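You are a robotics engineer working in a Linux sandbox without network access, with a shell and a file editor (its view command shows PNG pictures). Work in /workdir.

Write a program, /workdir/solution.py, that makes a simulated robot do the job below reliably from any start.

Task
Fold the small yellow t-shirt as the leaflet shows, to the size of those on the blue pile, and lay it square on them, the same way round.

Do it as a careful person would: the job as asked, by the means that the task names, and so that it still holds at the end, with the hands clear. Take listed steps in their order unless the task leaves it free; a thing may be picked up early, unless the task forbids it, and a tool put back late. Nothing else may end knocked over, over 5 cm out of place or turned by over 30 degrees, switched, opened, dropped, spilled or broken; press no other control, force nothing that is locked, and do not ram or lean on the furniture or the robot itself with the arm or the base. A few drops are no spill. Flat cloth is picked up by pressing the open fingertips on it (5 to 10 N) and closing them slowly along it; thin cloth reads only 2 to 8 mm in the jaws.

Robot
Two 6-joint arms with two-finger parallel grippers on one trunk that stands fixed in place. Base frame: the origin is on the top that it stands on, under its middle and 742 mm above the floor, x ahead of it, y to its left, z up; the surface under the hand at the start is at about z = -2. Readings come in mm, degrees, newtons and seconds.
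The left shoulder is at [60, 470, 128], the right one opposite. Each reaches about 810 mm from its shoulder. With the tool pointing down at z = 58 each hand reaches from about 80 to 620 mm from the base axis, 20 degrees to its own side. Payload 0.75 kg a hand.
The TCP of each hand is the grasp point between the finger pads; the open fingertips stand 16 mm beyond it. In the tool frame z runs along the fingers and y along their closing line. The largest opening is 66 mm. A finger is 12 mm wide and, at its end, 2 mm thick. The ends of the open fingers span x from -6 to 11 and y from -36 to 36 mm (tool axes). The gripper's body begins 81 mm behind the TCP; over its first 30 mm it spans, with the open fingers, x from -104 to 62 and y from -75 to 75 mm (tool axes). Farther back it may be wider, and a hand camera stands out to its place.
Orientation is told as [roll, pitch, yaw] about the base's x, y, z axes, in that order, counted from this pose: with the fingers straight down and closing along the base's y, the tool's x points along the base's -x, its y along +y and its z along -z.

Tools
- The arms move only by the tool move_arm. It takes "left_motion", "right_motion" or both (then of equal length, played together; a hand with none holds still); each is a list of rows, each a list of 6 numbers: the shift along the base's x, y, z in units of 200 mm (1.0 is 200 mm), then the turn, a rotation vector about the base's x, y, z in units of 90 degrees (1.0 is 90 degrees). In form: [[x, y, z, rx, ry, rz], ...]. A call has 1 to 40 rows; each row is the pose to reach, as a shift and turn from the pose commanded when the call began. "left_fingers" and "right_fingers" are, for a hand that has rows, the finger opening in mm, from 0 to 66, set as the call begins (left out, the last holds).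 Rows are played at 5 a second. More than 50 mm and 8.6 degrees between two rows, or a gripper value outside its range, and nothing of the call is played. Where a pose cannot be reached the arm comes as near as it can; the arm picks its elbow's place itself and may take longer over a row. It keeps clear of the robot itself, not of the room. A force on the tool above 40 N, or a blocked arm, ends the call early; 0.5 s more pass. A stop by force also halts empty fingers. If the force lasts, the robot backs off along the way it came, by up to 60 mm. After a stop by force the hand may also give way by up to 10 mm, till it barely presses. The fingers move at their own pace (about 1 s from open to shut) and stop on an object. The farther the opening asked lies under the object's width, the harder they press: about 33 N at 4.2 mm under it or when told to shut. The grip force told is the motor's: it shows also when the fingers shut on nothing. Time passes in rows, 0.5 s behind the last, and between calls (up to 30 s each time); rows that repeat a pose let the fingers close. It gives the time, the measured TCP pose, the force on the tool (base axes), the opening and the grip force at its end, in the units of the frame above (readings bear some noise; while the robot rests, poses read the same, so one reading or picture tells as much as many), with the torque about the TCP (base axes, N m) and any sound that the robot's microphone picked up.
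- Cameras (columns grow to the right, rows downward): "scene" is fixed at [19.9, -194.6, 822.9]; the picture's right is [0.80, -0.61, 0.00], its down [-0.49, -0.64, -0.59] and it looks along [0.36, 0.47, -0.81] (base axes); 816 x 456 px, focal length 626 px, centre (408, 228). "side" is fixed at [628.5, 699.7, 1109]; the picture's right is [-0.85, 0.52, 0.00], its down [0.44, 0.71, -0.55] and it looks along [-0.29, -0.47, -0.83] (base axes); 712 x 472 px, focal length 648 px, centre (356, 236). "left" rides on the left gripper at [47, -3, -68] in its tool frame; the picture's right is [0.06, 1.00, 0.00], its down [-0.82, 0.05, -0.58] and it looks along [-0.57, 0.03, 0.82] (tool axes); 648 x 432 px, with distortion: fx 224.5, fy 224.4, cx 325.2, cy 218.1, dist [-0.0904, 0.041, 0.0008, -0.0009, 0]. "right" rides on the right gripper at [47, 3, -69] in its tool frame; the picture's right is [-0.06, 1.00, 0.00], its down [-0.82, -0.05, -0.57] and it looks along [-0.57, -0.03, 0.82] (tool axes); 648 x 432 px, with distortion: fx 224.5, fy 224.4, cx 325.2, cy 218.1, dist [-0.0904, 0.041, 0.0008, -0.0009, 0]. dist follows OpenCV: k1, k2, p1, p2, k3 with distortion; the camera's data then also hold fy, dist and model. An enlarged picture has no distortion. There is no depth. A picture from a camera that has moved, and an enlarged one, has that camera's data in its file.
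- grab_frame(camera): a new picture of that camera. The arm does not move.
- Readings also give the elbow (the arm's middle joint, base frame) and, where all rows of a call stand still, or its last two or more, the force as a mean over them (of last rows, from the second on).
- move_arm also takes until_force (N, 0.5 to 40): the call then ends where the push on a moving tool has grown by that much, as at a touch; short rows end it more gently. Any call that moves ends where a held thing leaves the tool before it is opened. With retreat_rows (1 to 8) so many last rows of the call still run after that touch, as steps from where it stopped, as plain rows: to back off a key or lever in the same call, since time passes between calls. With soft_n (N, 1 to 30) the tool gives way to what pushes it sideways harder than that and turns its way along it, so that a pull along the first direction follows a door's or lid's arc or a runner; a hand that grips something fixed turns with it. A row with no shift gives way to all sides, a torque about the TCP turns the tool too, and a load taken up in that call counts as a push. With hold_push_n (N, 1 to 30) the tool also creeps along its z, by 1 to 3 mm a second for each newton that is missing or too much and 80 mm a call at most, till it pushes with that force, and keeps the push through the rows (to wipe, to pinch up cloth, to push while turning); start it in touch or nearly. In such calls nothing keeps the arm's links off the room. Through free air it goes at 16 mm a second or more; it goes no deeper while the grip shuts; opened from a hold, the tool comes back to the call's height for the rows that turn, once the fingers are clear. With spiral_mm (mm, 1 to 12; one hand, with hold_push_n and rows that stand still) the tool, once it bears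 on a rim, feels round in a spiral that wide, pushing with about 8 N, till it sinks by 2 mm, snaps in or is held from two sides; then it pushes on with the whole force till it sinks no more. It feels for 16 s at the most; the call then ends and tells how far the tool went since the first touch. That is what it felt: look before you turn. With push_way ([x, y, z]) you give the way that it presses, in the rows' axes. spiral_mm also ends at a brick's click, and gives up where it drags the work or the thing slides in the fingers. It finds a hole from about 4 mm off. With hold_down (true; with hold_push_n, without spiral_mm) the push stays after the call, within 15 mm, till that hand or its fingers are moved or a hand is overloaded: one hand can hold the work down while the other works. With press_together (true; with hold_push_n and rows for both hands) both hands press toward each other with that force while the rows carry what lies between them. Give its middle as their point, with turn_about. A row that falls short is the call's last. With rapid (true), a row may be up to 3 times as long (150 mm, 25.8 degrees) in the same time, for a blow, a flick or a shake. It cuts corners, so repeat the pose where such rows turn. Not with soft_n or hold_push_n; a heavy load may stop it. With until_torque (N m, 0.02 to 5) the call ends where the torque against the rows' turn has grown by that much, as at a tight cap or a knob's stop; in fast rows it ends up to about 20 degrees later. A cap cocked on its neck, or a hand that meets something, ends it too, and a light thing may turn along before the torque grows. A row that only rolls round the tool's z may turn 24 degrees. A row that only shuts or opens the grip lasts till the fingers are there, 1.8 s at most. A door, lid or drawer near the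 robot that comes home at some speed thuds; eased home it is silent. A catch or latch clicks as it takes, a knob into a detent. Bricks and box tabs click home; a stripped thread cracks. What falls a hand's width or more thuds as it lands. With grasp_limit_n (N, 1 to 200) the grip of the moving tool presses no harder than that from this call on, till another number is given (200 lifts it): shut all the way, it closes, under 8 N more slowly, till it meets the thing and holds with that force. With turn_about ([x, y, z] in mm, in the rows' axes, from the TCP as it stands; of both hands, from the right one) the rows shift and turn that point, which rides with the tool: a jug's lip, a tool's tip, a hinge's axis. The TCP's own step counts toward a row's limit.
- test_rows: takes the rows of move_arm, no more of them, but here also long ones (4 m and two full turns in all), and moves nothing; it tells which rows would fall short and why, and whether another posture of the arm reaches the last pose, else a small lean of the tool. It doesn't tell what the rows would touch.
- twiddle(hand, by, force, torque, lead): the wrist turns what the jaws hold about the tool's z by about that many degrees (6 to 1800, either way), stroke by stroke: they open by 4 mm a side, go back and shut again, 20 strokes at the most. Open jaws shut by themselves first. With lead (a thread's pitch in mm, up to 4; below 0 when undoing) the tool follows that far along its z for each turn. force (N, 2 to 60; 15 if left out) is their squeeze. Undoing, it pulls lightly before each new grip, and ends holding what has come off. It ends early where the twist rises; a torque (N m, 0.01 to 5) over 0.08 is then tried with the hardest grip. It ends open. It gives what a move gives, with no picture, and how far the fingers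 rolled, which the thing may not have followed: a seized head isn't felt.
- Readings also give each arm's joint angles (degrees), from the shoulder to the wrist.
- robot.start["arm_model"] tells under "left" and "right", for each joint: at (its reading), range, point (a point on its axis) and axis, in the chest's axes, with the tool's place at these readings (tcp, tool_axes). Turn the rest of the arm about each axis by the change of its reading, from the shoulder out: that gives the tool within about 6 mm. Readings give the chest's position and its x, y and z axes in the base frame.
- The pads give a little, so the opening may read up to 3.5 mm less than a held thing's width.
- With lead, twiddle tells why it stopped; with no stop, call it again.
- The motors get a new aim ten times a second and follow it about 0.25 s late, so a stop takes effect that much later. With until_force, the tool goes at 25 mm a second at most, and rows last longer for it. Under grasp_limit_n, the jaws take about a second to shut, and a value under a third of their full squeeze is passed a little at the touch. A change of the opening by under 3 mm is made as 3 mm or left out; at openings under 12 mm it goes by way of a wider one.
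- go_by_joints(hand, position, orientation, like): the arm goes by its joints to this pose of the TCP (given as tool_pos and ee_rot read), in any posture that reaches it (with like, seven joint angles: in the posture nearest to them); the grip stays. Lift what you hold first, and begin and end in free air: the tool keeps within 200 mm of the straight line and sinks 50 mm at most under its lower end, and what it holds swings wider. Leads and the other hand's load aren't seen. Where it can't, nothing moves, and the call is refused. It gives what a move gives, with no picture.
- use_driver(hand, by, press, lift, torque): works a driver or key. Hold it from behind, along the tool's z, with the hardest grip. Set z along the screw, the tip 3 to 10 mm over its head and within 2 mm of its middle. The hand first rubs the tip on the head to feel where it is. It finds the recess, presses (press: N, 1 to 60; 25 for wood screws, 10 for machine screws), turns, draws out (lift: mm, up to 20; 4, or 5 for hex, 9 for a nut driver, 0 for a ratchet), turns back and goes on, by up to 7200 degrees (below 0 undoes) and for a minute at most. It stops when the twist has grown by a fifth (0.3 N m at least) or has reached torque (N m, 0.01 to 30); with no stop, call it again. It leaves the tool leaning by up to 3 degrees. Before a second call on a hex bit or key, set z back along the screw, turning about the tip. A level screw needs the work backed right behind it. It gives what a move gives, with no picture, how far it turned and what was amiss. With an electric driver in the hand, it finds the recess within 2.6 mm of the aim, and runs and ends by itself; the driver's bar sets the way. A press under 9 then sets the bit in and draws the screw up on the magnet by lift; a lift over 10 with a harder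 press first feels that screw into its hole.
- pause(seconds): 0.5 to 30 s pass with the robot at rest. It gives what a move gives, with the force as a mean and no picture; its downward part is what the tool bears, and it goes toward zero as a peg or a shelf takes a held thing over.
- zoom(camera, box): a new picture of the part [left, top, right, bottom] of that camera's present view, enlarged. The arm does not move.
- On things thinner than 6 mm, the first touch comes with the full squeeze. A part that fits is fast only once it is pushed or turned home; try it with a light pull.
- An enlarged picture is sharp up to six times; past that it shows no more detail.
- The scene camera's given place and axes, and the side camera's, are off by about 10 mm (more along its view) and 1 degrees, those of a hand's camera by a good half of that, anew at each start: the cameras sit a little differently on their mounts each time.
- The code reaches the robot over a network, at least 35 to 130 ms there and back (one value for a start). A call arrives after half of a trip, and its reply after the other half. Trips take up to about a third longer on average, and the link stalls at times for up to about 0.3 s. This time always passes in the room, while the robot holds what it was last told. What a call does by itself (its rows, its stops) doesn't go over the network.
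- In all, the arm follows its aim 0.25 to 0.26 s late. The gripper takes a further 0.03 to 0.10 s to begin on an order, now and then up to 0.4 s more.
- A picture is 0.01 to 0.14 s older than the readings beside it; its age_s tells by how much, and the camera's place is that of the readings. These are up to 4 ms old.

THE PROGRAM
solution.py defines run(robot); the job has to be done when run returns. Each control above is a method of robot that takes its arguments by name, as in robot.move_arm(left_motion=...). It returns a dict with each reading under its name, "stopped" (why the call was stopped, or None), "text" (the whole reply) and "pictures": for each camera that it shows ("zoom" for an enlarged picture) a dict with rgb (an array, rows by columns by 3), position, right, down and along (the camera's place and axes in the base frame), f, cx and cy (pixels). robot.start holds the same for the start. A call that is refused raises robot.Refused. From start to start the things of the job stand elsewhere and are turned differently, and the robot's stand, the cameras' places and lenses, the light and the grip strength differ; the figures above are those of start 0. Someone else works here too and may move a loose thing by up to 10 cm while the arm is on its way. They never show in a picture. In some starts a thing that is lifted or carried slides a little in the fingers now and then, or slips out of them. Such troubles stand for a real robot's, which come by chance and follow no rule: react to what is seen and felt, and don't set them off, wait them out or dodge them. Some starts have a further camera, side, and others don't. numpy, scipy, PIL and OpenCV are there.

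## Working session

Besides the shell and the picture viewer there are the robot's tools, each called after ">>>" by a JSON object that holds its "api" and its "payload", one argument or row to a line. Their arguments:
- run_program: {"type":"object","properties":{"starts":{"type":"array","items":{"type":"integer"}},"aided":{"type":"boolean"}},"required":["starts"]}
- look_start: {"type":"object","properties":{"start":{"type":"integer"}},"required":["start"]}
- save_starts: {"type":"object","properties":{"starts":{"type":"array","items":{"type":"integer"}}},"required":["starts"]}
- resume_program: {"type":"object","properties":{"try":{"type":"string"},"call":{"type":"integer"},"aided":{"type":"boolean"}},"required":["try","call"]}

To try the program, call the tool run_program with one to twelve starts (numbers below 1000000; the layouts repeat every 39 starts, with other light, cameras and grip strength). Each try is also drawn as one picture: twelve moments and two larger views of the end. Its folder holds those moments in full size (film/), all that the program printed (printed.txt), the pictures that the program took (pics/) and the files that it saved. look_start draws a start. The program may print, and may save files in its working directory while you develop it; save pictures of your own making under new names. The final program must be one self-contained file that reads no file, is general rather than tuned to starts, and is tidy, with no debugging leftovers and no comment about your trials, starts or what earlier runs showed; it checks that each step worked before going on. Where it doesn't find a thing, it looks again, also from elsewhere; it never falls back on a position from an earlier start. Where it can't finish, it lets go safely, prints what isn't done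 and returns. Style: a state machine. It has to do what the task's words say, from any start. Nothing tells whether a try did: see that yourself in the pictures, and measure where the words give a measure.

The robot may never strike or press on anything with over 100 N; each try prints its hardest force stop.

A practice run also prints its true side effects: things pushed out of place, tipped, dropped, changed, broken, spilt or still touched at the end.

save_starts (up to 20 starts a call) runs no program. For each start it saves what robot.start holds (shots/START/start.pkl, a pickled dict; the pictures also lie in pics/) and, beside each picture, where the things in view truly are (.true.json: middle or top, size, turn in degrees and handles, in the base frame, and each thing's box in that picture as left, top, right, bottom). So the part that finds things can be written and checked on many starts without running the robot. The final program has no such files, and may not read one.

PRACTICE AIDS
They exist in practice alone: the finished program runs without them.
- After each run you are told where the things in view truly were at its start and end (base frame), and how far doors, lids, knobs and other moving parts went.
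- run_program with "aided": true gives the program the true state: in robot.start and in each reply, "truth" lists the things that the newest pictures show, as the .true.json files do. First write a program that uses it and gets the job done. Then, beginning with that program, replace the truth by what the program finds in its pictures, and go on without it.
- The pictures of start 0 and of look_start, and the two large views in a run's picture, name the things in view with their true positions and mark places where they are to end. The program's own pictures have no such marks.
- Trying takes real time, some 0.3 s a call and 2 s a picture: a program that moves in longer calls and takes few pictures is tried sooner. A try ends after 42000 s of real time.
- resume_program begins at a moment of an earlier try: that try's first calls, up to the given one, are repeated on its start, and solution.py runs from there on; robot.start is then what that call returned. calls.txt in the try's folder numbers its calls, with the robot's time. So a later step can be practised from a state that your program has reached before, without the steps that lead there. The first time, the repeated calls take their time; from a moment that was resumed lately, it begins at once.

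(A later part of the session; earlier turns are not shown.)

```bash
cd /workdir && sed -n 420,830p src/80_job.py
```

```text
        stops += self.lay_stops(place, ridges, lay.gap, lay)
        paths = self.hands.plan_anew(by_hand(stops), lay.opening)[0]
        return {hand: path[:9] for hand, path in paths.items()}, ridges, place

    def lay_down(self, place, ridges, gap, lay):
        stops = self.lay_stops(place, ridges, gap, lay)
        self.hands.go(self.hands.plan_on(by_hand(stops)), step=60)
        self.hands.settle({hand: stop.point for hand, stop in stops[-1].items()})
        self.last_held = [self.hands.tips(hand)[:2] for hand in HANDS]
        self.last_lay, self.tail = lay, place.frame.place((lay.trail + 100, 0))
        self.hands.let_go(HANDS)
        return self.assess

    def spread_by_ends(self):
        return self.spread(self.far_pairs()[:4])

    def spread_by_sleeves(self):
        return self.spread([self.sleeve_tips()])

    def spread(self, pairs):
        """Hangs the shirt between the first of these pairs of corners in reach and lays it down broadside."""
        def plan(option):
            grasps, place = option
            return self.plan_lift(grasps, place, min(norm(grasps["left"].point - grasps["right"].point) - 15, 420), SPREAD)

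        try:
            paths, ridges, place = first_possible(plan, itertools.product(pairs, self.places["spread"][:8]))
        except NoWay:
            return self.string_out
        paths = self.pinch(paths, SPREAD.opening)
        self.hands.go({hand: [*path[:-1], 0.85 * path[-2] + 0.15 * path[-1]] for hand, path in paths.items()}, step=70)
        self.hands.draw_apart({hand: path[-1] for hand, path in paths.items()})
        return self.lay_down(place, ridges, min(self.hands.gap() + 2, SPREAD.gap), SPREAD)

    def lay_by_hem(self):
        """Hangs the shirt from the hem's corners and lays it flat, the same side up."""
        cloth, hem, grasps = self.sight.cloth, self.hem, {}
        for hand in HANDS:
            side = SIDE[hand] * np.sign(hem.across[1])
            outward = unit(side * hem.across - hem.along)
            corner = cloth.farthest(outward, hem.place((0, side * HALF_HEM)), 45)
            grasps[hand] = Grasp(corner - 11 * outward, hem.angle + side * np.pi / 4)
        try:
            paths, ridges, place = first_possible(
                lambda place: self.plan_lift(grasps, place, FLAT.gap - 20, FLAT, 0.4 * hem.along), self.places["flat"][:5])
        except NoWay:
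            return self.spread_by_sleeves
        paths = self.pinch(paths, FLAT.opening)
        gap = min(self.hands.gap() + 12, FLAT.gap)
        self.hands.go({hand: path[:-1] for hand, path in paths.items()}, step=70)
        return self.lay_down(place, ridges, gap, FLAT)

    # ------------------------------------------------------------ folding

    def arc(self, hand, start, end, fold, ridge):
        """Stops that take a pinched edge over from start to end."""
        half, level = (end - start) / 2, self.hands.level[hand]
        return [Stop(at_height(start + half * (1 - np.cos(angle)),
                               level + fold.height * angle / np.pi + (35 + fold.rise * norm(half)) * np.sin(angle)),
                     ridge, 1.0, False, (0.6 * np.cos(angle) - 0.3) * unit(half)) for angle in between(0, np.pi, 8)]

    def share_out(self, points, way, opening):
        """Joint paths for the easiest way to share out these points among the hands."""
        plans = []
        for hands in itertools.permutations(HANDS, len(points)):
            try:
                paths, cost = self.hands.plan_anew({hand: way(hand, point) for hand, point in zip(hands, points)}, opening)
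            except NoWay:
                continue
            plans.append((cost, {hand: paths[hand] for hand in hands}))
        if not plans:
            raise NoWay("the hands cannot get at the shirt where it lies")
        return min(plans, key=lambda plan: plan[0])[1]

    def plan_fold(self, moves, way, fold):
        ridge = bearing(normal(way))
        paths = self.share_out(moves, lambda hand, move: [
            self.on_cloth(hand, Grasp(move.start, ridge), move.strict),
            *self.arc(hand, move.start, move.end, fold, ridge)], fold.opening)
        return paths, dict(zip(paths, moves))

    def fold_over(self, options, way, fold):
        """Folds the cloth that way by the first of these sets of moves that is in reach."""
        hands = self.hands
        paths, moves = first_possible(lambda moves: self.plan_fold(moves, way, fold), options)
        self.pinch(paths, fold.opening)
        arcs = {}
        for hand, move in moves.items():
            miss, ridge = hands.tips(hand)[:2] - move.start, hands.ridge(hand)
            sooner = 2 * (miss @ way) + move.shortening * (heading(ridge) @ way) ** 2
            arcs[hand] = self.arc(hand, move.start + miss, move.end + miss - sooner * way, fold, ridge)
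        hands.go(hands.plan_on(arcs), step=35)
        hands.settle({hand: stops[-1].point for hand, stops in arcs.items()})
        hands.let_uncurl(paths, fold.release, way)

    def draw(self, now, goal, low, high):
        """Draws what lies between these corners of a frame to the goal, pressed at two places of its leading edge."""
        middle = (low + high) / 2
        way = unit(now.local(goal.place(middle)) - middle)
        rim = along_polyline([low, (high[0], low[1]), high, (low[0], high[1]), low], 4)
        ahead, aside = (rim - middle) @ way, (rim - middle) @ normal(way)
        frames = [Frame(x[:2], x[2]) for x in np.linspace(
            [*now.place(middle), now.angle], [*goal.place(middle), now.angle + wrap(goal.angle - now.angle)], 4)]

        track = np.stack([frame.place(rim - middle) for frame in frames], 1)
        ahead -= 8 * (short_of(35, self.room.low, track) + short_of(30, self.room.tall, track))

        def plan(back):
            spots = [rim[np.argmax(ahead - 4 * abs(aside - side * max(64, 0.76 * aside.max())))] - middle - back * way
                     for side in (1, -1)]
            return self.share_out(spots, lambda hand, spot: [
                self.on_cloth(hand, Grasp(frame.place(spot + k * np.sign(spot @ normal(way)) * normal(way)),
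                                          frame.angle + bearing(way)), 0.2) for k, frame in enumerate(frames)], 36)

        self.hands.drag(first_possible(plan, (0, 35)), 36)

    def make_way(self, need, worth=0.7):
        """Draws the shirt to where the next step has more room, if there is such a place."""
        goal = self.room.better(self.hem, need, worth)
        if goal is None:
            return False
        try:
            self.draw(self.hem, goal, need.body.min(0) + (25, 28), need.body.max(0) - (50, 28))
        except NoWay:
            return False
        self.hem = goal
        return True

    def pile_side(self):
        return np.sign(self.hem.local(self.pile.frame.origin)[1])

    def cuff(self, side):
        """Where to pinch the sleeve's end, clear of the things around it."""
        cloth = self.sight.cloth
        u, v = self.hem.local(cloth.rim).T
        room = ROOM.sample(np.minimum(self.room.tall, self.room.low + 10), cloth.rim)
        return cloth.inside(cloth.rim[np.argmax(side * v - 0.2 * abs(u - 335)
                                                - 1.5 * np.maximum(0, 22 - room))], 10)

    def neck(self, frame):
        """How far to the side of this frame, which lies at the hem, the neck is; None if its notch does not show."""
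        aside, likeness = find_neck(self.sight.cloth, frame)
        on_table = self.far_edge.local(frame.place((SHIRT_LENGTH, 0)))[0] < 25
        return aside if likeness > 0.72 and on_table else None

    def middle_line(self):
        """Where across the hem's frame the strip is to have its middle, near the hem and at the sleeves."""
        neck = self.neck(self.hem)
        if not self.folded:
            return 0.0, 0.85 * (neck or 0.0)
        side = self.folded[0]
        u, v = self.hem.local(self.sight.cloth.rim).T
        low, high = (side * np.clip((side * v)[abs(u - at) < 15].max(initial=0) - half, -25, 25)
                     for at, half in ((50, 82), (335, 87)))
        return low, high if neck is None else (high + neck) / 2

    def fold_side(self):
        """Folds one side in by the hem's corner and the cuff, beginning with the side next to the pile."""
        self.undone = "the sides are not folded in"
        cloth, hem = self.sight.cloth, self.hem
        side = -self.folded[0] if self.folded else self.pile_side()
        low, high = self.middle_line()

        def mirrored(point, middle, outward, slack):
            u, v = hem.local(point)
            return point, hem.place((u + outward, 2 * middle + side * (self.pile.width + slack) - v))

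        corner = Move(*mirrored(cloth.inside(hem.place((28, side * HALF_HEM)), 8), low, -4, 31), strict=20)
        cuffs = [Move(*mirrored(point, high, 10, 40), shortening=66)
                 for point in np.linspace(self.cuff(side), hem.place((335, side * 150)), 4)]
        self.fold_over([[cuff, corner] for cuff in cuffs], -side * hem.across, SIDE_FOLD)
        self.folded.append(side)
        return self.check_side

    def find_folded(self):
        """Finds the shirt's frame anew from its creases and its straight edges."""
        cloth = self.look(7)
        rim = [along_polyline([(0, -60), (0, 60)], 12)]
        for side in (1, -1):
            v, end = (self.pile.width / 2, 380) if side in self.folded else (HALF_HEM + 3, 220)
            rim.append(along_polyline([(20, side * v), (end, side * v)], 12))
        self.hem, depths = cloth.fit(self.hem, np.concatenate(rim), 1.0)
        if np.median(abs(depths)) > 8:
            raise Trouble("the side did not fold straight")
        return cloth

    def check_side(self):
        cloth = self.find_folded()
        u, v = self.hem.local(cloth.rim).T
        if (self.folded[-1] * v).max() > self.pile.width / 2 + 22 and self.steps[-4:].count(self.tuck_in) < 2:
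            return self.tuck_in
        if len(self.folded) == 2 and abs(self.neck(self.hem) or 0) > 17:
            return self.assess
        if self.make_way(NEED_OF_HEM if len(self.folded) == 2 else need_of_side(-self.folded[0], True)):
            self.find_folded()
        return self.fold_hem if len(self.folded) == 2 else self.fold_side

    def tuck_in(self):
        """Lays in what still sticks out on the side just folded."""
        cloth, side = self.sight.cloth, self.folded[-1]
        point = cloth.inside(cloth.rim[np.argmax(side * self.hem.local(cloth.rim)[:, 1])], 8)
        u = self.hem.local(point)[0]
        end = self.hem.place((325, -35 * side) if u > 270 else (u, 35 * side))
        self.fold_over([[Move(point, end)]], -side * self.hem.across, SIDE_FOLD)
        return self.check_side

    def fold_hem(self):
        """Takes the hem up to the collar, so far that the packet gets the pile's length."""
        self.undone = "the hem is not folded up"
        cloth, hem, moves = self.sight.cloth, self.hem, []
        u, v = hem.local(cloth.rim).T
        at_hem, at_collar = np.r_[v[u < 25], 0], np.r_[v[abs(u - 360) < 10], 0]
        half, far = np.clip(np.ptp(at_hem) / 2 - 16, 58, 68), np.clip(u.max(), 424, 436) - self.HEM_SHORT
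        for side in (1, -1):
            start = cloth.inside(hem.place((0, (at_hem.min() + at_hem.max()) / 2 + side * half)), 9)
            end = far - hem.local(start)[0], (at_collar.min() + at_collar.max()) / 2 + side * (half + 4)
            moves.append(Move(start, hem.place(end)))
        self.fold_over([moves], hem.along, HEM_FOLD)
        self.make_way(NEED_OF_PACKET)
        return self.check_packet

    def check_packet(self):
        """On the table the packet is a little longer and narrower than it will be on the pile."""
        self.undone = "the shirt is not folded to the pile's size"
        self.look_at_pile()
        self.packet = fit_block(self.look(10), self.hem.angle)
        return self.carry_to_pile if self.off_size(10, -9) < 18 + self.rounds / 4 else self.assess

    def off_size(self, longer=0, wider=0):
        packet, pile = self.packet, self.pile
        return max(abs(packet.length - longer - pile.length), abs(packet.width - wider - pile.width), 1.6 * packet.bulge)

    # ------------------------------------------------------------ laying it on the pile

    def carry_stops(self, packet, held):
        """Stops that hang the packet up by these two places of its frame and lay it on the pile the other side up."""
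        pile, top, frame = self.pile.frame, self.pile_top, packet.frame
        left = np.sign(frame.across[1])
        first, last = leftward(left * frame.across), leftward(-left * pile.across)
        (hang, off), (uneven, gap) = np.mean(held, 0), held[0] - held[1]
        gap, ridges, high, stops = max(122, abs(gap) - 3), dict.fromkeys(HANDS, 0.0), top + hang + 35, []
        for share in (0.15, 0.45, 0.75, 1):
            stops.append(abreast(frame.place((hang - 0.7 * hang * share ** 1.5, off)), first, gap, high * share,
                                 ridges, 2.0, (0.8 * share - 0.6) * frame.along))
        begin, end = frame.place((0.3 * hang, off)), pile.place((self.TOUCH, -off))
        for x in between([*begin, first], [*end, last], 5):
            clear_of_mast = np.sqrt(max(0, 1 - (x[1] / 210) ** 2)) * 150
            stops.append(abreast(np.array([max(x[0], clear_of_mast or x[0]), x[1]]), x[2], gap, high, ridges, 2.0,
                                 -0.5 * pile.along))
        for share in np.linspace(0, 1, 8):
            u = self.TOUCH + (hang + self.BEYOND - self.TOUCH) * share
            z = top + hang - 5 - (hang - 5 - self.END) * share ** 1.25
            stops.append(abreast(pile.place((u, -off)), last, gap, z, ridges, 3.0, -0.6 * pile.along))
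        for pair, lying in zip(stops, np.r_[np.zeros(9), np.linspace(0, 1, 8)]):
            for hand, stop in pair.items():
                sag = self.hands.level[hand] - self.planner.table + give(hand, stop.point) / 2 - 4
                stop.point[:] += SIDE[hand] * uneven / 2 * at_height(lying * pile.along, 1 - lying) + sag * UP
        return by_hand(stops)

    def carry_to_pile(self):
        """Hangs the packet from all layers of its collar end, which keeps its folds shut, and lays it on the pile."""
        self.undone = "the shirt is not on the pile"
        hands, packet, frame = self.hands, self.packet, self.packet.frame
        past_hem = max(52, 2 * packet.length - 401)
        opening = min(past_hem, OPEN)
        u, v = frame.local(self.sight.cloth.rim).T

        def plan(across):
            held = np.array([(u[abs(v - place) < 8].max(initial=packet.length - 35) + 6 - past_hem, place)
                             for place in np.sign(frame.across[1]) * np.array(across)])
            grips = {hand: Stop(at_height(frame.place(place + (opening / 2, 0)), hands.level[hand] + 4),
                                frame.angle + np.pi / 2, 3.0, True, slope=-0.15 * frame.along)
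                     for hand, place in zip(HANDS, held)}
            ways = self.carry_stops(packet, held)
            return hands.plan_anew({hand: [grips[hand]._replace(yaw=way[0].yaw), *way] for hand, way in ways.items()},
                                   opening)[0]

        paths = first_possible(plan, [(64, -64), (69, -69), (40, -70), (70, -40)])
        paths = hands.pinch(paths, opening, dict.fromkeys(HANDS, -frame.along))
        ways = self.carry_stops(packet, frame.local([
            hands.tips(hand) + opening / 2 * hands.jaws_toward(hand, -frame.along) for hand in HANDS]))
        for begin, end, step in ((0, 10, 45), (10, 17, 30)):
            hands.go({hand: [shifted(hand, q, stop.point - forward(hand, q)[0])
                             for q, stop in zip(path[begin:end], ways[hand][begin:])]
                      for hand, path in paths.items()}, step=step)
            hands.settle({hand: way[end - 1].point for hand, way in ways.items()}, 3)
            self.snap()
        hands.let_uncurl(HANDS, OPEN, self.pile.frame.along)
        return self.check_pile

    def check_pile(self):
        """Measures the shirt on the pile and chooses what is still to be put right."""
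        view, z = self.view_of_pile(), self.pile_top + 20
        self.sight = Sight(Outline(MAP, convex(self.shirt_in([view], z)[0])), mosaic([view], MAP, z), [view])
        self.set_pile(pile_under(view, self.pile, self.pile_top))
        self.undone = "the shirt is not folded neatly"
        pile, packet = self.pile, fit_block(self.sight.cloth, self.pile.frame.angle)
        self.packet, since = packet, self.steps_since(self.carry_to_pile)
        if not self.print_shows() or self.off_size() > 35:
            return self.take_off
        if self.uncurl not in since:
            return self.uncurl
        if self.off_size() > 15 or abs(find_collar(self.sight.image, packet)) > 18:
            return self.take_off
        self.undone = "the shirt does not lie square on the pile"
        off = pile.frame.local(corners_of(packet)) - pile.frame.local(corners_of(pile))
        short, aside = off[:2].mean(0)
        if abs(off).max() > 10 and max(short, abs(aside)) > 4 and since.count(self.square_up) < 3:
            return self.square_up
        if abs(off).max() > 16:
            return self.take_off
        self.undone = None
        return self.finish

    def steps_since(self, state):
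        return list(itertools.takewhile(lambda step: step != state, reversed(self.steps)))

    def on_packet(self, local, slope):
        """A stop for pressing on the shirt on the pile with the jaws lengthwise."""
        frame = self.packet.frame
        return Stop(at_height(frame.place(local), self.pile_top + 12), frame.angle + np.pi / 2, 3.0, True,
                    slope=slope * frame.along)

    def uncurl(self):
        """Holds the chest down with one finger of each hand and strokes the collar end flat with the other."""
        hands, along = self.hands, self.packet.frame.along
        paths = first_possible(
            lambda across: self.share_out(across, lambda hand, v: [self.on_packet((self.packet.length - 58, v), 0.17)], 40),
            [(60, -60), (0,), (45,), (-45,)])
        hands.press({hand: path[0] for hand, path in paths.items()}, 12)
        hands.keep_one_finger(paths, OPEN, along)
        self.arms.play({hand: [shifted(hand, self.arms.joints(hand), at_height(on * along, rise))
                               for on, rise in ((0, 15), (10, 35), (15, 70))] for hand in paths})
        return self.check_pile

    def square_up(self):
        """Takes the shirt by its folded end and draws that to the pile's end."""
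        hands, frame = self.hands, self.packet.frame
        paths = first_possible(lambda across: self.share_out([across], lambda hand, v: [self.on_packet((12, v), 0.0)], 36),
                               (0, 30, -30, 55, -55))
        hands.press({hand: path[0] for hand, path in paths.items()}, 36)
        hands.keep_one_finger(paths, 0, frame.along)
        end = min((self.pile.length - self.packet.length) / 2, self.pile.frame.local(frame.origin)[0])
        shift = self.pile.frame.place((end, 0)) - frame.origin
        goals = {hand: hands.tips(hand) + at_height(shift, 14.0) for hand in paths}
        hands.nudge({hand: (give(hand, goal) + 16) * UP for hand, goal in goals.items()})
        hands.settle(goals, 4)
        hands.let_uncurl(paths, 40, -frame.along)
        return self.check_pile

    def take_off(self):
        """Lifts the shirt straight up off the pile by a corner of its collar end, to fold it anew."""
        if self.steps.count(self.carry_to_pile) >= MOST_LAYINGS or self.rounds > MOST_ROUNDS - 14:
            return self.finish
        tips = sorted(corners_of(self.packet)[2:], key=lambda tip: abs(tip[1]))
        return self.hang_from([Grasp(self.sight.cloth.inside(tip, 30), self.packet.frame.angle) for tip in tips], 330)

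    # ------------------------------------------------------------ ending

    def put_down(self):
        """Lets the shirt hang from one hand, lays it on the free part of the table and gets the hands clear."""
        hands = self.hands
        holders = sorted((hand for hand in hands.holding if self.arms.opening(hand) >= 0.5),
                         key=lambda hand: SIDE[hand] * self.pile.frame.origin[1])[:1]
        hands.holding = set(holders)
        hands.let_go([hand for hand in HANDS if hand not in holders])
        for hand in holders:
            hands.travel({OTHER[hand]: [parked(OTHER[hand])]})
            hands.go(first_possible(lambda place: hands.plan_on(
                {hand: self.rope_stops(hand, hands.tips(hand) + 30 * UP, 0.0, place)}), self.places["rope"][:4]), step=70)
            hands.let_go([hand])

    def recover(self, state, trouble):
        """Lets go safely after a step has failed, and names the state that takes a new look."""
        print("%s: %s" % (state.__name__, str(trouble)[:80]))
        try:
            self.put_down()
        except (Trouble, self.robot.Refused):
            self.hands.holding = set()
            with contextlib.suppress(self.robot.Refused):
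                self.arms.play({hand: [shifted(hand, self.arms.joints(hand), 40 * UP)] for hand in HANDS}, 30)
        if state == self.finish:
            return self.finish if self.steps.count(state) < 3 else None
        if not self.places:
            return self.look_around if self.failures < 3 else None
        if self.failures > MOST_FAILURES:
            return self.finish
        if state in (self.make_room, self.check_packet, self.check_pile) and self.failures < 2:
            return state
        return self.check_pile if state in (self.uncurl, self.square_up) else self.assess

    def finish(self):
        """Puts the leaflet back where it stood and takes the hands clear."""
        if self.leaflet_home:
            self.look_at_leaflet()
            self.slide_leaflet(self.leaflet_home)
            if norm(self.leaflet.origin - self.leaflet_home.origin) > 25:
                raise Trouble("the leaflet is not back in its place")
            self.leaflet_home = None
        self.hands.travel({hand: [parked(hand)] for hand in HANDS}, OPEN)


def run(robot):
    Job(robot).run()
```

```bash
cd /workdir && cat exp/par.py exp/rest.py exp/e13.py exp/devjob.py exp/devtail.py; cat mk.sh fk.sh; cat src/60_cloth.py
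```

```text
class Par(Job):
    TOUCH=-25; BEYOND=-5; END=38; HEM_SHORT=72; STEREO=False
    def snap(s):
        note('  tools',*[(np.int_(100*s.arms.pose(h)[1][:,2]),np.int_(100*s.arms.pose(h)[1][:,1])) for h in HANDS]); note('  on pile',[np.int_([*s.pile.frame.local(s.hands.tips(h)),s.hands.tips(h)[2]-s.pile_top]) for h in HANDS])
    def blk(s,name,b,ref=None,*more):
        note('BLOCK',name,np.int_(b.frame.origin if ref is None else ref.local(b.frame.origin)),round(wrap(b.frame.angle-(ref.angle if ref else 0))/DEG,1),np.int_(b[1:]),*more)
    def profile(s,name,frame,us):
        u,v=frame.local(s.sight.cloth.rim).T
        note('NOTE',name,*[np.int_([f(v[abs(u-x)<6],initial=0) for x in us]) for f in (np.max,np.min)],np.int_([u.min(),u.max()]),'neck',s.neck(frame))
    def find_folded(s):
        try: return Job.find_folded(s)
        finally: s.profile('side %s'%np.int_(s.folded),s.hem,(10,60,130,200,270,330,380))
    def make_way(s,*a):
        f=s.hem; r=Job.make_way(s,*a); g=s.hem
        if r: note('NOTE slide',np.int_(f.origin),round(f.angle/DEG),'to',np.int_(g.origin),round(g.angle/DEG))
        return r
    def check_packet(s):
        n=Job.check_packet(s); s.blk('packet',s.packet,None,n.__name__); return n
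    def look_at_pile(s):
        Job.look_at_pile(s); note('NOTE pile',*s.blue(),np.int_(s.pile[1:]))
    def blue(s):
        return np.int_([*middle_of(s.pile),s.pile.frame.angle/DEG]),*[np.int_([*t['centre'][:2],t['yaw']+90]) for t in sorted(getattr(s.robot,'truth',[]),key=lambda t:-t['centre'][2]) if 'blue' in t['name']]
    def check_pile(s):
        try: n=Job.check_pile(s)
        finally: s.show(s.sight.image)
        s.blk('laid',s.packet,s.pile.frame,'collar',find_collar(s.sight.image,s.packet),*s.blue(),[round(t['top_z']-s.pile_top) for t in s.robot.truth if 'yellow' in t['name']],n.__name__)
        if s.STEREO and n in(s.finish,s.take_off): s.stereo()
        return n
    def stereo(s):
        m=at_height(middle_of(s.pile),s.pile_top+20); h='left' if m[1]>0 else 'right'; k=0
        g=s.sight.views[0].hand
        with contextlib.suppress(Trouble):
            for d in (at_height(-45*s.pile.frame.along,-110.),at_height(90*s.pile.frame.along,0.)):
                q=shifted(g,s.arms.joints(g),d)
                if s.planner.clearance(g,body(g,q,OPEN))>12: s.hands.go({g:[q]}); s.hands.view(g); note('  stereo near')
        for hand,lean,to,yaw in [(OTHER[h],55,0,180)]:
            az=azimuth(hand,m); A=tool_axes(az+yaw*DEG,lean*DEG,az+to*DEG)
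            for A in (A,A@spin(2,np.pi)):
                q=inverse(hand,m-A@([47,0,-84]+270*np.array([-0.14,0,0.99])),A)
                if joint_room(q)>0.03 and s.planner.clearance(hand,body(hand,q,OPEN))>15:
                    with contextlib.suppress(Trouble):
                        s.hands.travel({hand:[q],OTHER[hand]:[parked(OTHER[hand])]},OPEN); s.hands.view(hand); note('  stereo',hand,lean); break
import re as _re
def restore(s,run):
    d='/workdir/runs/'+run; cal=_pk.load(open(d+'/cal.pkl','rb')); s.arms.errors,s.hands.white,s.hands.fingers=cal[:3]
    t=[l for l in open(d+'/notes.txt') if l.startswith('places')][-1].replace('np.float64','').replace('None','0 0 0'); x=[float(v) for v in _re.findall(r'-?\d+\.?\d*',t[t.index('level'):])]
    s.hands.level=dict(left=x[0],right=x[1]); s.planner.table=(x[0]+x[1])/2
    s.pile=Block(Frame(np.array(x[2:4])-x[5]/2*heading(x[4]*DEG),x[4]*DEG),*x[5:9]); s.pile_top=x[9]; s.planner.things['pile']=pile_box(s.pile,s.pile_top+5)
    s.set_leaflet(Frame(x[10:12],x[12]*DEG) if x[10] else None); s.far_edge=Frame((600 if x[10] else 450,0),0.); s.choose_places()
    for h in HANDS:
        p,A=s.arms.command[h]; s.arms.doubt[h]=5.
class Dev(Par):
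    STEREO=True; CAP=400
    def late(s): return s.arms.reply['time']>s.CAP
    def assess(s):
        if s.steps[-1]==s.take_off: s.look_at_pile()
        if s.late(): s.look(); return s.finish
        return Par.assess(s)
    def check_pile(s):
        n=Par.check_pile(s)
        if n==s.finish and START%4==2: s.CAP=0; return s.take_off
        return n

class DevLog(Dev):
    def show(s,im):
        n=s.robot.n; cv2.imwrite(f'o{n:03d}.png',np.uint8(np.clip(im[::-1,::-1,::-1]*210,0,255))[30:470,40:-60]); keep(f'o{n:03d}',(s.robot.shirt(),np.float16(im)))
    def look(s,*a):
        c=Dev.look(s,*a); s.show(s.sight.image); return c
    def choose_places(s):
        Dev.choose_places(s); note('places',{k:(v[0].frame.origin,round(v[0].frame.angle/DEG),round(v[0].cost,1)) for k,v in s.places.items()},'level',s.hands.level,'pile',s.pile.frame.place((s.pile.length/2,0)),round(s.pile.frame.angle/DEG),np.array([*s.pile[1:],s.pile_top]),'leaflet',s.leaflet and (s.leaflet.origin,round(s.leaflet.angle/DEG)))
        keep('cal',(s.arms.errors,s.hands.white,s.hands.fingers,None))
    def assess(s):
        n=Dev.assess(s); h,l=find_hem(s.sight.cloth); note('ROUND',s.rounds,'area',int(s.sight.cloth.area),'like',round(l,2),'len',h and h.local(s.sight.cloth.rim).max(0),'print',h and s.print_shows(),'->',n.__name__); return n
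    def recover(s,state,t):
        note('TROUBLE',state.__name__,t,_tb.format_exc().split('\n')[3:-2:2] if isinstance(t,NoWay) else ''); return Dev.recover(s,state,t)
def run(robot): DevLog(robot).run()

# ======== development only
import pickle as _pk, time as _tm, os as _os, sys as _sys, traceback as _tb
np.set_printoptions(precision=1,suppress=True,linewidth=220)
START=int(_os.getcwd().split('start')[-1].split('_')[0]) if 'start' in _os.getcwd() else 0
_LOG=[]
def note(*a):
    with open('notes.txt','a') as f: print(*a,file=f)
def keep(name,obj): _pk.dump(obj,open(name+'.pkl','wb'))
class Proxy:
    def __init__(s,r): s.r=r; s.start=r.start; s.Refused=r.Refused; s.t0=_tm.time(); s.truth=r.start.get('truth',[]); s.n=0
    def __getattr__(s,name):
        def call(**kw):
            o=getattr(s.r,name)(**kw); s.n+=1
            pics=o.get('pictures') or {}
            for c,p in pics.items(): cv2.imwrite(f'c{s.n:03d}_{c}.png',np.ascontiguousarray(p['rgb'][...,::-1]),[cv2.IMWRITE_PNG_COMPRESSION,1])
            _LOG.append((name,kw,{**o,'pictures':{c:{k:v for k,v in p.items() if k!='rgb'} for c,p in pics.items()}}))
            if o.get('truth'): s.truth=o['truth']
            if name=='move_arm':
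                hs=[h for h in HANDS if h+'_motion' in kw]
                note(f"#{s.n} {o['time']:.1f}s/{_tm.time()-s.t0:.0f} rows {len(kw[hs[0]+'_motion'])}",*[f"{h[0]}:{read_pose(o,h)[0].round().astype(int)} F{np.array(o[h+'_ft_force'])} w{o[h+'_gripper_width']}/{o[h+'_finger_force']:.0f}" for h in hs],(o['stopped'] or '')[:70])
                for l in o['text'].split('\n'):
                    if not any(k in l for k in('left_','right_','chest','time:','joints allow','stopped in')): note('   !!',l)
            elif pics: note(f'#{s.n} pic',*pics)
            return o
        return call
    def shirt(s):
        for t in s.truth:
            if 'yellow' in t['name']:
                note('  truth own',np.int_(t['own_corners']).tolist(),'neck',t['neck'],'open',t['lies_open'],'top',t['top_z'],{k:v for k,v in t.items() if k not in('own_corners','neck','lies_open','top_z','name','centre','corners','box')}); return t
_run=run
def run(robot):
    p=Proxy(robot)
    try: _run(p)
    except Exception: note(_tb.format_exc()); print(_tb.format_exc()[-90:])
    finally: keep('log',_LOG)
#!/bin/sh
cat src/[0-9]*.py exp/par.py exp/rest.py exp/$1.py exp/devjob.py exp/devtail.py > solution.py
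#!/bin/bash
# dry runs, two at a time
printf '%s\n' "$@" | xargs -P2 -I{} sh -c 'OMP_NUM_THREADS=1 timeout 100 python3 fake.py {} 2>&1 | uniq | cut -c1-200 | tail -n 4 | sed "s/^/{}: /"'


# ---------------------------------------------------------------- the shirt's shape

# The flat shirt in its own frame: u runs from the hem to the collar, v across from the middle.
HALF_HEM, SHIRT_LENGTH = 155.0, 425.0
HALF_BODY = np.array([(0, HALF_HEM), (375, HALF_HEM), (SHIRT_LENGTH, 50)])
HALF_STRIP = np.array([(0, 90), (408, 90), (SHIRT_LENGTH, 50)])
HALF_COLLAR = np.array([(415, 0), (416, 18), (427, 50), (412, 76)])
SLEEVE = np.array([(245, HALF_HEM), (243, 205), (318, 252), (375, HALF_HEM)])


class Frame:
    """A place and a direction on the table."""

    def __init__(self, origin, angle):
        self.origin, self.angle = np.array(origin, float), angle
        self.along, self.across = heading(angle), normal(heading(angle))

    def place(self, local):
        return self.origin + np.asarray(local, float) @ [self.along, self.across]

    def local(self, xy):
        return (np.asarray(xy)[..., :2] - self.origin) @ np.transpose([self.along, self.across])


def along_polyline(corners, step):
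    corners = np.asarray(corners, float)
    return np.concatenate([np.linspace(a, b, 1 + int(norm(a - b) / step), endpoint=False)
                           for a, b in zip(corners, corners[1:])])


def both_sides(half):
    half = np.atleast_2d(half)
    return np.r_[half, half * [1, -1]]


class Outline:
    """What a thing covers of the table."""

    def __init__(self, grid, mask):
        self.grid, self.mask = grid, mask
        self.points = grid.xy[mask]
        self.area = len(self.points) * grid.cell ** 2
        inside, outside = (cv2.distanceTransform(np.uint8(part), cv2.DIST_L2, 5) for part in (mask, ~mask))
        self.field = cv2.GaussianBlur(inside - outside - (mask - 0.5), (0, 0), 1) * grid.cell
        contour = max(cv2.findContours(np.uint8(mask), cv2.RETR_EXTERNAL, cv2.CHAIN_APPROX_NONE)[0], key=len)
        self.rim = grid.place(contour[:, 0])
        self.bends = grid.place(cv2.approxPolyDP(contour, 7 / grid.cell, True)[:, 0])

    def core(self):
        return np.average(self.points, 0, self.field[self.mask] ** 4)

    def depth(self, xy):
        """How far inside the outline these places lie."""
        return self.grid.sample(self.field, xy)

    def inward(self, tip, reach=40):
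        """The way into the cloth from a place on its rim, and the share of the cloth around that place."""
        near = self.points[norm(self.points - tip) < reach]
        return unit(near.mean(0) - tip), len(near) * self.grid.cell ** 2 / (np.pi * reach ** 2)

    def farthest(self, way, around, reach):
        near = self.rim[norm(self.rim - around) < max(reach, norm(self.rim - around).min() + 5)]
        return near[np.argmax(near @ way)]

    def inside(self, near, inset):
        """The place this far inside the rim, where the rim is nearest."""
        edge = self.rim[norm(self.rim - near).argmin()]
        return edge + inset * self.inward(edge, 20)[0]

    def tips(self):
        """The outline's corners, each with the share of cloth around it."""
        shares = [self.inward(bend)[1] for bend in self.bends]
        return [(bend, share) for bend, share in zip(self.bends, shares) if share < 0.43]

    def fit(self, frame, rim, stiffness=10.0):
        """Moves the frame so that these points of its own, a little sheared or widened, lie on the rim.

        Gives the frame and the points' depths.
        """
        def misfit(x):
            bent = rim + np.outer(rim[:, 1], x[3:]) / HALF_HEM
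            return np.r_[self.depth(Frame(frame.origin + x[:2], frame.angle + x[2] / 200).place(bent)),
                         np.tile(x[3:], 20) * stiffness / 10]
        x = least_squares(misfit, np.zeros(5), loss="cauchy", f_scale=3, max_nfev=30).x
        return Frame(frame.origin + x[:2], frame.angle + x[2] / 200), misfit(x)[:len(rim)]


def find_hem(cloth):
    """The frame of the straight end that looks most like the hem, and how well it does (0 to 1)."""
    sides = [along_polyline([(5, side * HALF_HEM), (125, side * HALF_HEM)], 10) for side in (1, -1)]
    end = along_polyline([(0, 5 - HALF_HEM), (0, HALF_HEM)], 10)
    best = (None, 0.0)
    for (a, _), (b, _) in itertools.permutations(cloth.tips(), 2):
        frame = Frame((a + b) / 2, bearing(normal(b - a)))
        if not 250 < norm(a - b) < 345 or cloth.depth(frame.place((80, 0))) < 30:
            continue
        frame, depths = cloth.fit(frame, np.concatenate([*sides, end]), 1.0)
        parts = np.split(np.exp(-(depths / 10) ** 2), [len(sides[0]), 2 * len(sides[0])])
        u, v = frame.local(cloth.rim).T
        beyond = np.maximum(-u, abs(v) - HALF_HEM)[u < 125].max(initial=0)
        likeness = np.prod([part.mean() for part in parts]) ** (1 / 3) * np.exp(-(beyond / 55) ** 4)
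        best = max(best, (frame, likeness), key=lambda found: found[1])
    return best


def find_neck(cloth, hem):
    """How far to the side of the hem's frame the collar's notch lies, and how well the outline fits it (0 to 1)."""
    rim = both_sides(along_polyline(HALF_COLLAR, 7))
    tried = np.array(list(itertools.product(range(-30, 21, 2), range(-40, 41, 2), np.linspace(-0.2, 0.2, 9))))[:, None]
    points = rim + tried[..., :2] + tried[..., 2:] * np.outer(rim[:, 1], (1, 0))
    likeness = np.exp(-(cloth.depth(hem.place(points)) / 3) ** 2).mean(1)
    return tried[likeness.argmax(), 0, 1], likeness.max()


# A folded thing: the frame at the middle of its square end, its size, and how far its outline is off square.
Block = namedtuple("Block", "frame length width bulge dent")


def middle_of(block):
    return block.frame.place((block.length / 2, 0))


def corners_of(block):
    return block.frame.place([(u, side * block.width / 2) for u in (0, block.length) for side in (1, -1)])


def fit_block(outline, angle):
    """Measures a folded shirt whose collar points about that way."""
    frame = Frame(outline.points.mean(0), angle)
    for _ in range(4):
        u, v = frame.local(outline.rim).T
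        band = (u > u.min() + 25) & (u < u.max() - 45) & (abs(v) > 40)
        sides = [band & (v * sign > 0) for sign in (1, -1)]
        if min(side.sum() for side in sides) < 10:
            raise Trouble("it has no straight sides")
        slope = np.mean([theilslopes(v[side][::3], u[side][::3])[0] for side in sides])
        frame = Frame(frame.origin, frame.angle + slope)
    left, right = (np.median(v[side]) for side in sides)
    foot = (u < 0) & (v < left - 20) & (v > right + 20)
    if not foot.any():
        raise Trouble("it has no straight end")
    end = np.median(u[foot])
    beyond = np.maximum.reduce([v - left, right - v, end - u])
    return Block(Frame(frame.place((end, (left + right) / 2)), frame.angle), u.max() - end, left - right,
                 beyond.max(), -beyond[band | foot].min())
```

```bash
cd /workdir && cat src/30_view.py src/40_calib.py src/65_room.py
```

```text
# ---------------------------------------------------------------- pictures

class Grid:
    """A map of the table seen from above: rows run along x, columns along y."""

    def __init__(self, low, high, cell):
        self.low, self.cell = np.array(low, float), cell
        self.xy = np.stack(np.meshgrid(*(np.arange(a, b, cell) for a, b in zip(low, high)),
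                                       indexing="ij"), -1)
        self.shape = self.xy.shape[:2]

    def pixel(self, xy):
        return ((np.asarray(xy)[..., :2] - self.low) / self.cell)[..., ::-1]

    def place(self, pixel):
        return self.low + self.cell * np.asarray(pixel)[..., ::-1]

    def sample(self, image, xy):
        index = np.moveaxis(np.atleast_2d(self.pixel(xy))[..., ::-1], -1, 0)
        values = ndimage.map_coordinates(image, index, order=1, mode="nearest", output=float)
        return values.reshape(np.shape(xy)[:-1])

    def fill(self, polygon):
        image = np.zeros(self.shape, np.uint8)
        cv2.fillPoly(image, [np.int32(np.round(self.pixel(polygon) * 16))], 1, shift=4)
        return image > 0


def disc(radius):
    return cv2.getStructuringElement(cv2.MORPH_ELLIPSE, (2 * radius + 1,) * 2)


def grown(mask, radius):
    change = cv2.dilate if radius > 0 else cv2.erode
    return change(mask.astype(np.uint8), disc(abs(radius))) > 0


def largest_part(mask):
    labels, count = ndimage.label(mask)
    if count == 0:
        return mask
    return labels == 1 + np.argmax(np.bincount(labels.ravel())[1:])


class View:
    """A hand camera's picture with the camera's place."""

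    def __init__(self, hand, picture, reply):
        self.hand, self.rgb = hand, np.ascontiguousarray(picture["rgb"])
        self.matrix = np.array([[picture["f"], 0, picture["cx"]],
                                [0, picture.get("fy", picture["f"]), picture["cy"]], [0, 0, 1.0]])
        self.dist = np.array(picture.get("dist", np.zeros(5)), float)
        self.position = np.array(picture["position"], float)
        self.axes = np.column_stack([picture[name] for name in ("right", "down", "along")])
        point, axes = read_pose(reply, hand)
        self.joints = inverse(hand, point, axes)
        self.mount = (axes.T @ (self.position - point), axes.T @ self.axes)
        self.clear, self.white = np.ones(self.rgb.shape[:2], bool), np.full(3, 200.0)

    def correct(self, errors):
        """Moves the camera to its true place, given the joints' offsets and the mount's errors."""
        point, axes = forward(self.hand, self.joints + errors[:6])
        self.position = point + axes @ (self.mount[0] + errors[9:])
        self.axes = axes @ turn(errors[6:9]) @ self.mount[1]

    def project(self, points):
        local = (points - self.position) @ self.axes
        depth = np.maximum(local[..., 2], 1e-3)
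        x, y = np.clip(local[..., 0] / depth, -9, 9), np.clip(local[..., 1] / depth, -9, 9)
        k1, k2, p1, p2, k3 = self.dist
        r = x * x + y * y
        gain = 1 + r * (k1 + r * (k2 + r * k3))
        bent = np.stack([x * gain + 2 * p1 * x * y + p2 * (r + 2 * x * x),
                         y * gain + 2 * p2 * x * y + p1 * (r + 2 * y * y)], -1)
        return np.clip(bent * np.diag(self.matrix)[:2] + self.matrix[:2, 2] - 0.5, -9999, 9999)

    def local_rays(self, pixels):
        pixels = np.float64(pixels).reshape(-1, 1, 2) + 0.5
        flat = cv2.undistortPointsIter(pixels, self.matrix, self.dist, None, None, (3, 30, 1e-9))
        return unit(at_height(flat.reshape(-1, 2), 1.0))

    def on_level(self, pixels, z):
        rays = self.local_rays(pixels) @ self.axes.T
        return (self.position + rays * ((z - self.position[2]) / rays[:, 2])[:, None])[:, :2]

    def laid_on(self, points, *images):
        """The images of this view, laid on a grid of points."""
        pixels = np.float32(self.project(points))
        return [cv2.remap(np.float32(image) if image.dtype == bool else image, pixels, None,
                          cv2.INTER_LINEAR) for image in images]

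    def colours_at(self, points):
        """The colours on a grid of points as shares of the table's white, and where they are seen."""
        image, clear = self.laid_on(points, np.float32((self.rgb + 4.0) / (self.white + 4)), self.clear)
        return image, clear > 0.99

    def colours(self, grid, z):
        return self.colours_at(at_height(grid.xy, z))


def table_white(views):
    pixels = np.concatenate([view.rgb[:170:3, ::3].reshape(-1, 3) for view in views])
    return np.median(pixels[pixels.min(1) >= np.percentile(pixels.min(1), 60)], 0)


def mosaic(views, grid, z):
    """The views joined on the level z, each place taken from those that see it most steeply."""
    total, weights = 0.0, 1e-9
    for view in views:
        image, seen = view.colours(grid, z)
        steepness = unit(at_height(grid.xy, z) - view.position)[..., 2]
        weight = np.minimum(cv2.distanceTransform(np.uint8(seen), cv2.DIST_L2, 3) / 12, 1) * steepness ** 12
        total, weights = total + image * weight[..., None], weights + weight
    return np.float32(total / weights[..., None])


def is_yellow(image):
    red, green, blue = np.moveaxis(cv2.GaussianBlur(image, (0, 0), 0.8), -1, 0)
    return (blue < 0.66 * np.minimum(red, 1.15 * green)) & (red > 0.12)


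def is_blue(image):
    red, green, blue = np.moveaxis(cv2.GaussianBlur(image, (0, 0), 0.8), -1, 0)
    return (blue > 1.35 * red) & (blue > red + 0.12) & (blue > green)


# ---------------------------------------------------------------- calibration

ERROR_SPREAD = np.r_[np.array([1.5, 0.7, 0.8, 4, 2, 3, 0.5, 0.5, 0.5]) * DEG, 5, 5, 8]
FINGER_CORNERS = np.array([[7.5, -33.0, 0.0], [7.5, 33.0, 0.0]])


def finger_mask(views):
    """The fingers are what stays dark in all pictures of one hand."""
    bright = np.sort([view.rgb.max(2) for view in views], 0)[-2]
    dark = bright < 0.58 * np.median(bright[:150])
    dark[:120] = False
    return grown(grown(dark, -1), 1)


def finger_corners(mask, view):
    """Pixels of the fingertips' near inner corners."""
    point, axes = view.mount
    middle = -point @ axes
    split = view.matrix[0, 2] + view.matrix[0, 0] * middle[0] / middle[2]
    corners = []
    for sign in (-1, 1):
        score = np.where(sign * (columns - split) > 0, rows + 0.6 * sign * columns, np.inf)
        best = score < score.min() + 0.7
        corners.append([columns[best].mean() - 0.8 * sign, rows[best].mean() - 0.8])
    return np.array(corners)


def features(view):
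    """Keypoints' rays and descriptors, from the plain picture and from its view from above."""
    sift = cv2.SIFT_create(1200, contrastThreshold=0.008)
    grid = Grid((-150, -500), (520, 500), 1.5)
    grey = cv2.cvtColor(view.rgb, cv2.COLOR_RGB2GRAY)
    clear = grown(view.clear, -8)
    flat, flat_clear = view.laid_on(at_height(grid.xy, 25.0), grey, clear)
    found = []
    for image, mask in ((grey, clear), (flat, grown(flat_clear > 0.99, -4))):
        points, descriptors = sift.detectAndCompute(image, mask.astype(np.uint8))
        if len(points) < 2:
            found.append(None)
            continue
        pixels = np.array([point.pt for point in points]) - 0.25
        if image is flat:
            pixels = view.project(at_height(grid.place(pixels), 25.0))
        found.append((view.local_rays(pixels), descriptors))
    return found


def match_views(views):
    """Arrays (first view, second view, ray in the first, ray in the second) of like keypoints."""
    found = [features(view) for view in views]
    matcher, matches = cv2.BFMatcher(), []
    for i, j in itertools.combinations(range(len(views)), 2):
        if norm(views[i].position - views[j].position) < 40:
            continue
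        for one, two in zip(found[i], found[j]):
            if one is None or two is None:
                continue
            pairs = [(a.queryIdx, a.trainIdx) for a, b in matcher.knnMatch(one[1], two[1], 2)
                     if a.distance < 0.72 * b.distance]
            if len(pairs) < 5:
                continue
            first, second = np.transpose(pairs)
            a, b = one[0][first], two[0][second]
            miss, _, depth = meet(views[i].position, a @ views[i].axes.T,
                                  views[j].position, b @ views[j].axes.T)
            good = np.flatnonzero((abs(miss) < 0.15) & (depth > 80) & (depth < 2500))
            matches += [(i, j, a[k], b[k]) for k in good[::1 + len(good) // 40]]
    return [np.array(column) for column in zip(*matches)]


def meet(origin_a, a, origin_b, b):
    """For pairs of rays: the angle by which they miss, where they meet, and how far off that is."""
    across, base = np.cross(a, b), origin_b - origin_a
    off_a, off_b = np.cross(base, a), np.cross(base, b)
    size = (across ** 2).sum(-1) + 1e-9
    far_a, far_b = (off_b * across).sum(-1) / size, (off_a * across).sum(-1) / size
    miss = (base * across).sum(-1) / np.sqrt((off_a ** 2 + off_b ** 2).sum(-1))
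    point = (origin_a + far_a[:, None] * a + origin_b + far_b[:, None] * b) / 2
    return miss, point, np.minimum(far_a, far_b)


def points_in_space(views):
    """The points that views with true camera places agree on."""
    matches = match_views(views)
    if not matches:
        return np.zeros((0, 3))
    first, second, ray_a, ray_b = matches
    position, axes = np.array([view.position for view in views]), np.array([view.axes for view in views])
    a, b = np.einsum("nij,nj->ni", axes[first], ray_a), np.einsum("nij,nj->ni", axes[second], ray_b)
    miss, points, _ = meet(position[first], a, position[second], b)
    return points[(abs(miss) < 0.012) & (norm(a - b) > 0.15)]


def calibrate(views, fingers):
    """Finds the joints' offsets and the cameras' mounts that make all pictures agree.

    Returns the errors for each hand, and the points in space that the pictures agree on.
    """
    matches = match_views(views)
    if not matches:
        return None, np.zeros((0, 3))
    first, second, ray_a, ray_b = matches
    own = {hand: [k for k, view in enumerate(views) if view.hand == hand] for hand in HANDS}
    joints = np.array([view.joints for view in views])
    mount_point, mount_axes = (np.array([view.mount[k] for view in views]) for k in (0, 1))
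    sample = {hand: views[own[hand][-1]] for hand in HANDS}
    tip_rays = {hand: view.local_rays(finger_corners(fingers[hand], view))
                for hand, view in sample.items()}

    def evaluate(x):
        position, axes, tips = np.zeros((len(views), 3)), np.zeros((len(views), 3, 3)), []
        for hand, errors in zip(HANDS, x.reshape(2, -1) * ERROR_SPREAD):
            k, twist = own[hand], turn(errors[6:9])
            point, tool = forward(hand, joints[k] + errors[:6])
            position[k] = point + np.einsum("nij,nj->ni", tool, mount_point[k] + errors[9:])
            axes[k] = tool @ twist @ mount_axes[k]
            seen = unit(FINGER_CORNERS - sample[hand].mount[0] - errors[9:])
            tips.append(seen @ twist @ sample[hand].mount[1] - tip_rays[hand])
        a, b = np.einsum("nij,nj->ni", axes[first], ray_a), np.einsum("nij,nj->ni", axes[second], ray_b)
        miss, points, _ = meet(position[first], a, position[second], b)
        return miss, np.ravel(tips), points, norm(a - b)

    def residuals(x, scale):
        miss, tips = evaluate(x)[:2]
        return np.r_[0.5 * np.sign(miss) * np.sqrt(np.log1p((miss / scale) ** 2)), tips / 0.003, x]

    x = np.zeros(2 * len(ERROR_SPREAD))
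    for scale in (0.04, 0.012, 0.005, 0.0025):
        x = least_squares(residuals, x, args=(scale,), max_nfev=20).x
    miss, _, points, spread = evaluate(x)
    errors = dict(zip(HANDS, x.reshape(2, -1) * ERROR_SPREAD))
    return errors, points[(abs(miss) < 0.003) & (spread > 0.15)]


# ---------------------------------------------------------------- the other things on the table

MAP = Grid((-180, -520), (600, 560), 1.5)
CARD_LEAN, CARD_HALF_WIDTH, CARD_HEIGHT = 28 * DEG, 210.0, 265.0


def middle_of_drawings(views, frame, table):
    """Where along the leaflet's foot its row of yellow drawings has its middle."""
    across, up = np.meshgrid(np.arange(-550, 550, 2.0), np.arange(160, 260, 2.0))
    face = at_height(frame.place(np.stack([up * np.sin(CARD_LEAN), across], -1)), table + up * np.cos(CARD_LEAN))
    yellow, seen = 0, 0
    for view in views:
        image, clear = view.colours_at(face)
        yellow, seen = yellow + (is_yellow(image) & clear), seen + clear
    drawn = across[0, (yellow > 0.5 * seen + 0.6).sum(0) > 2]
    return (drawn[0] + drawn[-1]) / 2 if len(drawn) and abs(np.ptp(drawn) - 378) < 35 else np.inf


def find_leaflet(views, points, table):
    """The frame at the middle of the leaflet's foot, pointing to its back, from points on its print."""
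    height = points[:, 2] - table
    points = points[(height > 12) & (height < CARD_HEIGHT) & (points[:, 0] > 250) & (norm(points) < 900)]
    setback, high = (points[:, 2] - table) * np.tan(CARD_LEAN), points[:, 2] > table + 60
    if high.sum() < 30:
        return None
    votes = []
    for angle in np.arange(-50, 50) * DEG:
        feet = np.sort((points[:, :2] @ heading(angle) - setback)[high])
        counts = np.searchsorted(feet, feet + 12) - np.arange(len(feet))
        votes.append((counts.max(), angle, feet[counts.argmax()] + 6))
    _, angle, foot = max(votes)
    frame = Frame(foot * heading(angle), angle)
    u, v = frame.local(points).T
    middle = middle_of_drawings(views, frame, table) - 10
    on_card = (abs(u - setback) < 10) & (abs(v - middle) < CARD_HALF_WIDTH)
    if on_card.sum() < 50 or np.ptp(points[on_card, 2]) < 80:
        return None
    slope, shift = np.polyfit(v[on_card], (u - setback)[on_card], 1)
    return Frame(frame.place((shift + slope * middle, middle)), angle - slope)


def leaflet_box(frame, table):
    axes = spin(2, frame.angle) @ spin(1, CARD_LEAN)
    return Box(at_height(frame.origin, table) + axes @ [60, 0, 150], axes, (60, CARD_HALF_WIDTH + 10, 155))


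def find_pile(views, z, before=None):
    """The pile's top as a block, from views that have the whole of it between them."""
    blue, seen = 0, 0
    for view in views:
        image, clear = view.colours(MAP, z)
        blue, seen = blue + (is_blue(image) & clear), seen + clear
    mask = ndimage.binary_fill_holes(largest_part(grown(grown(grown(blue > 0.7 * seen, 2), -5), 3)))
    if not 25000 < mask.sum() * MAP.cell ** 2 < 70000:
        return None
    outline = Outline(MAP, mask)
    corners = cv2.boxPoints(cv2.minAreaRect(np.float32(outline.rim)))
    frame = Frame(corners.mean(0), bearing(max(np.diff(corners, axis=0), key=norm)))
    if before:
        return fit_block(outline, frame.angle + np.pi * (frame.along @ before.frame.along < 0))
    u, v = frame.local(outline.points).T
    shade = np.log(mosaic(views, MAP, z)[..., 2] + 0.02)
    lines = abs(cv2.GaussianBlur(shade, (0, 0), 1.5) - cv2.GaussianBlur(shade, (0, 0), 4))[mask]

    def collar_signs(depth):
        """The collar's end has sloping shoulders, and the collar's seams show near it."""
        return np.log(lines[(depth > 18) & (depth < 60) & (abs(v) < 50)].mean()) - 2 * np.log((depth < 16).sum())

    turned = collar_signs(u - u.min()) > collar_signs(u.max() - u)
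    return fit_block(outline, frame.angle + np.pi * turned)


def height_of(block, points):
    """The height of a folded thing's top, from the points in space that lie on it."""
    u, v = block.frame.local(points).T
    on_top = (u > 15) & (u < block.length - 25) & (abs(v) < block.width / 2 - 15) & (abs(points[:, 2] - 50) < 50)
    return np.median(points[on_top, 2]) if on_top.sum() >= 5 else None


def pile_under(view, pile, z):
    """Where the pile has got to under the shirt, from what still shows of its rim."""
    image, clear = view.colours(MAP, z)
    shirt = convex(largest_part(grown(is_yellow(image) & clear, -1)))
    rim = Outline(MAP, largest_part(grown(grown(shirt | is_blue(image) & clear, 3), -3))).rim[::3]
    shows = Outline(MAP, shirt).depth(rim) < -5

    def moved(x):
        return Frame(Frame(middle_of(pile) + x[:2], pile.frame.angle + x[2] / 100).place((-pile.length / 2, 0)),
                     pile.frame.angle + x[2] / 100)

    def misfit(x):
        u, v = moved(x).local(rim).T
        depth = np.minimum.reduce([u, pile.width / 2 - abs(v), pile.length - 0.35 * abs(abs(v) - 48) - u])
        return np.r_[np.where(shows, depth, np.maximum(depth, 0)), np.tile(x / 8, 200)]

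    return pile._replace(frame=moved(least_squares(misfit, np.zeros(3), loss="soft_l1", f_scale=3).x))


def find_collar(image, block):
    """How far from a folded shirt's middle the dark arcs of its collar lie."""
    shade = np.log(image[..., 0] + 0.02)
    dark = np.clip(cv2.GaussianBlur(shade, (0, 0), 3) - cv2.GaussianBlur(shade, (0, 0), 0.8), -0.04, 0.04) / 0.04
    dark *= grown(is_yellow(image), -2)
    tried = np.array(list(itertools.product(range(-14, 15, 2), range(-44, 45, 2), range(36, 57, 5), range(42, 59, 4))))
    arc = heading(np.linspace(115, 245, 21) * DEG).T
    plainness = np.mean([MAP.sample(dark, block.frame.place(tried[:, None, :2] + (block.length, 0)
                                                            + (tried[:, None, 2:] - band) * arc))
                         for band in (0, 11)], (0, 2))
    return tried[plainness.argmax(), 1]


def convex(mask):
    if not mask.any():
        raise Trouble("the shirt is not found")
    return MAP.fill(cv2.convexHull(np.float32(MAP.xy[mask]))[:, 0])


def pile_box(pile, top):
    return Box(at_height(middle_of(pile), top - 50), spin(2, pile.frame.angle), (pile.length / 2 + 3, pile.width / 2 + 5, 50))


def find_far_edge(views, table):
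    """The frame, pointing outward, on the straight line ahead across which the colour changes most."""
    grid = Grid((200, -420), (680, 420), 3.0)
    image = mosaic(views, grid, table)
    bare = ~grown(is_yellow(image) | is_blue(image) | (image.sum(-1) < 0.1), 4)
    xy, colours, steps = grid.xy[bare], np.log(image[bare] + 0.02), []
    colours += 3 * (colours - colours.mean(1, keepdims=True))
    for angle in np.arange(-25, 26) * DEG:
        strips = np.clip((xy @ heading(angle) - 340) / 3, 0, 90).astype(int)
        means = np.array([np.bincount(strips, channel, 91) for channel in colours.T]) / (np.bincount(strips, None, 91) + 1)
        step = norm((means[:, 5:-1] - means[:, 1:-5]).T)
        steps.append((step.max(), angle, 350 + 3 * step.argmax()))
    _, angle, distance = max(steps)
    return Frame(distance * heading(angle), angle)
```

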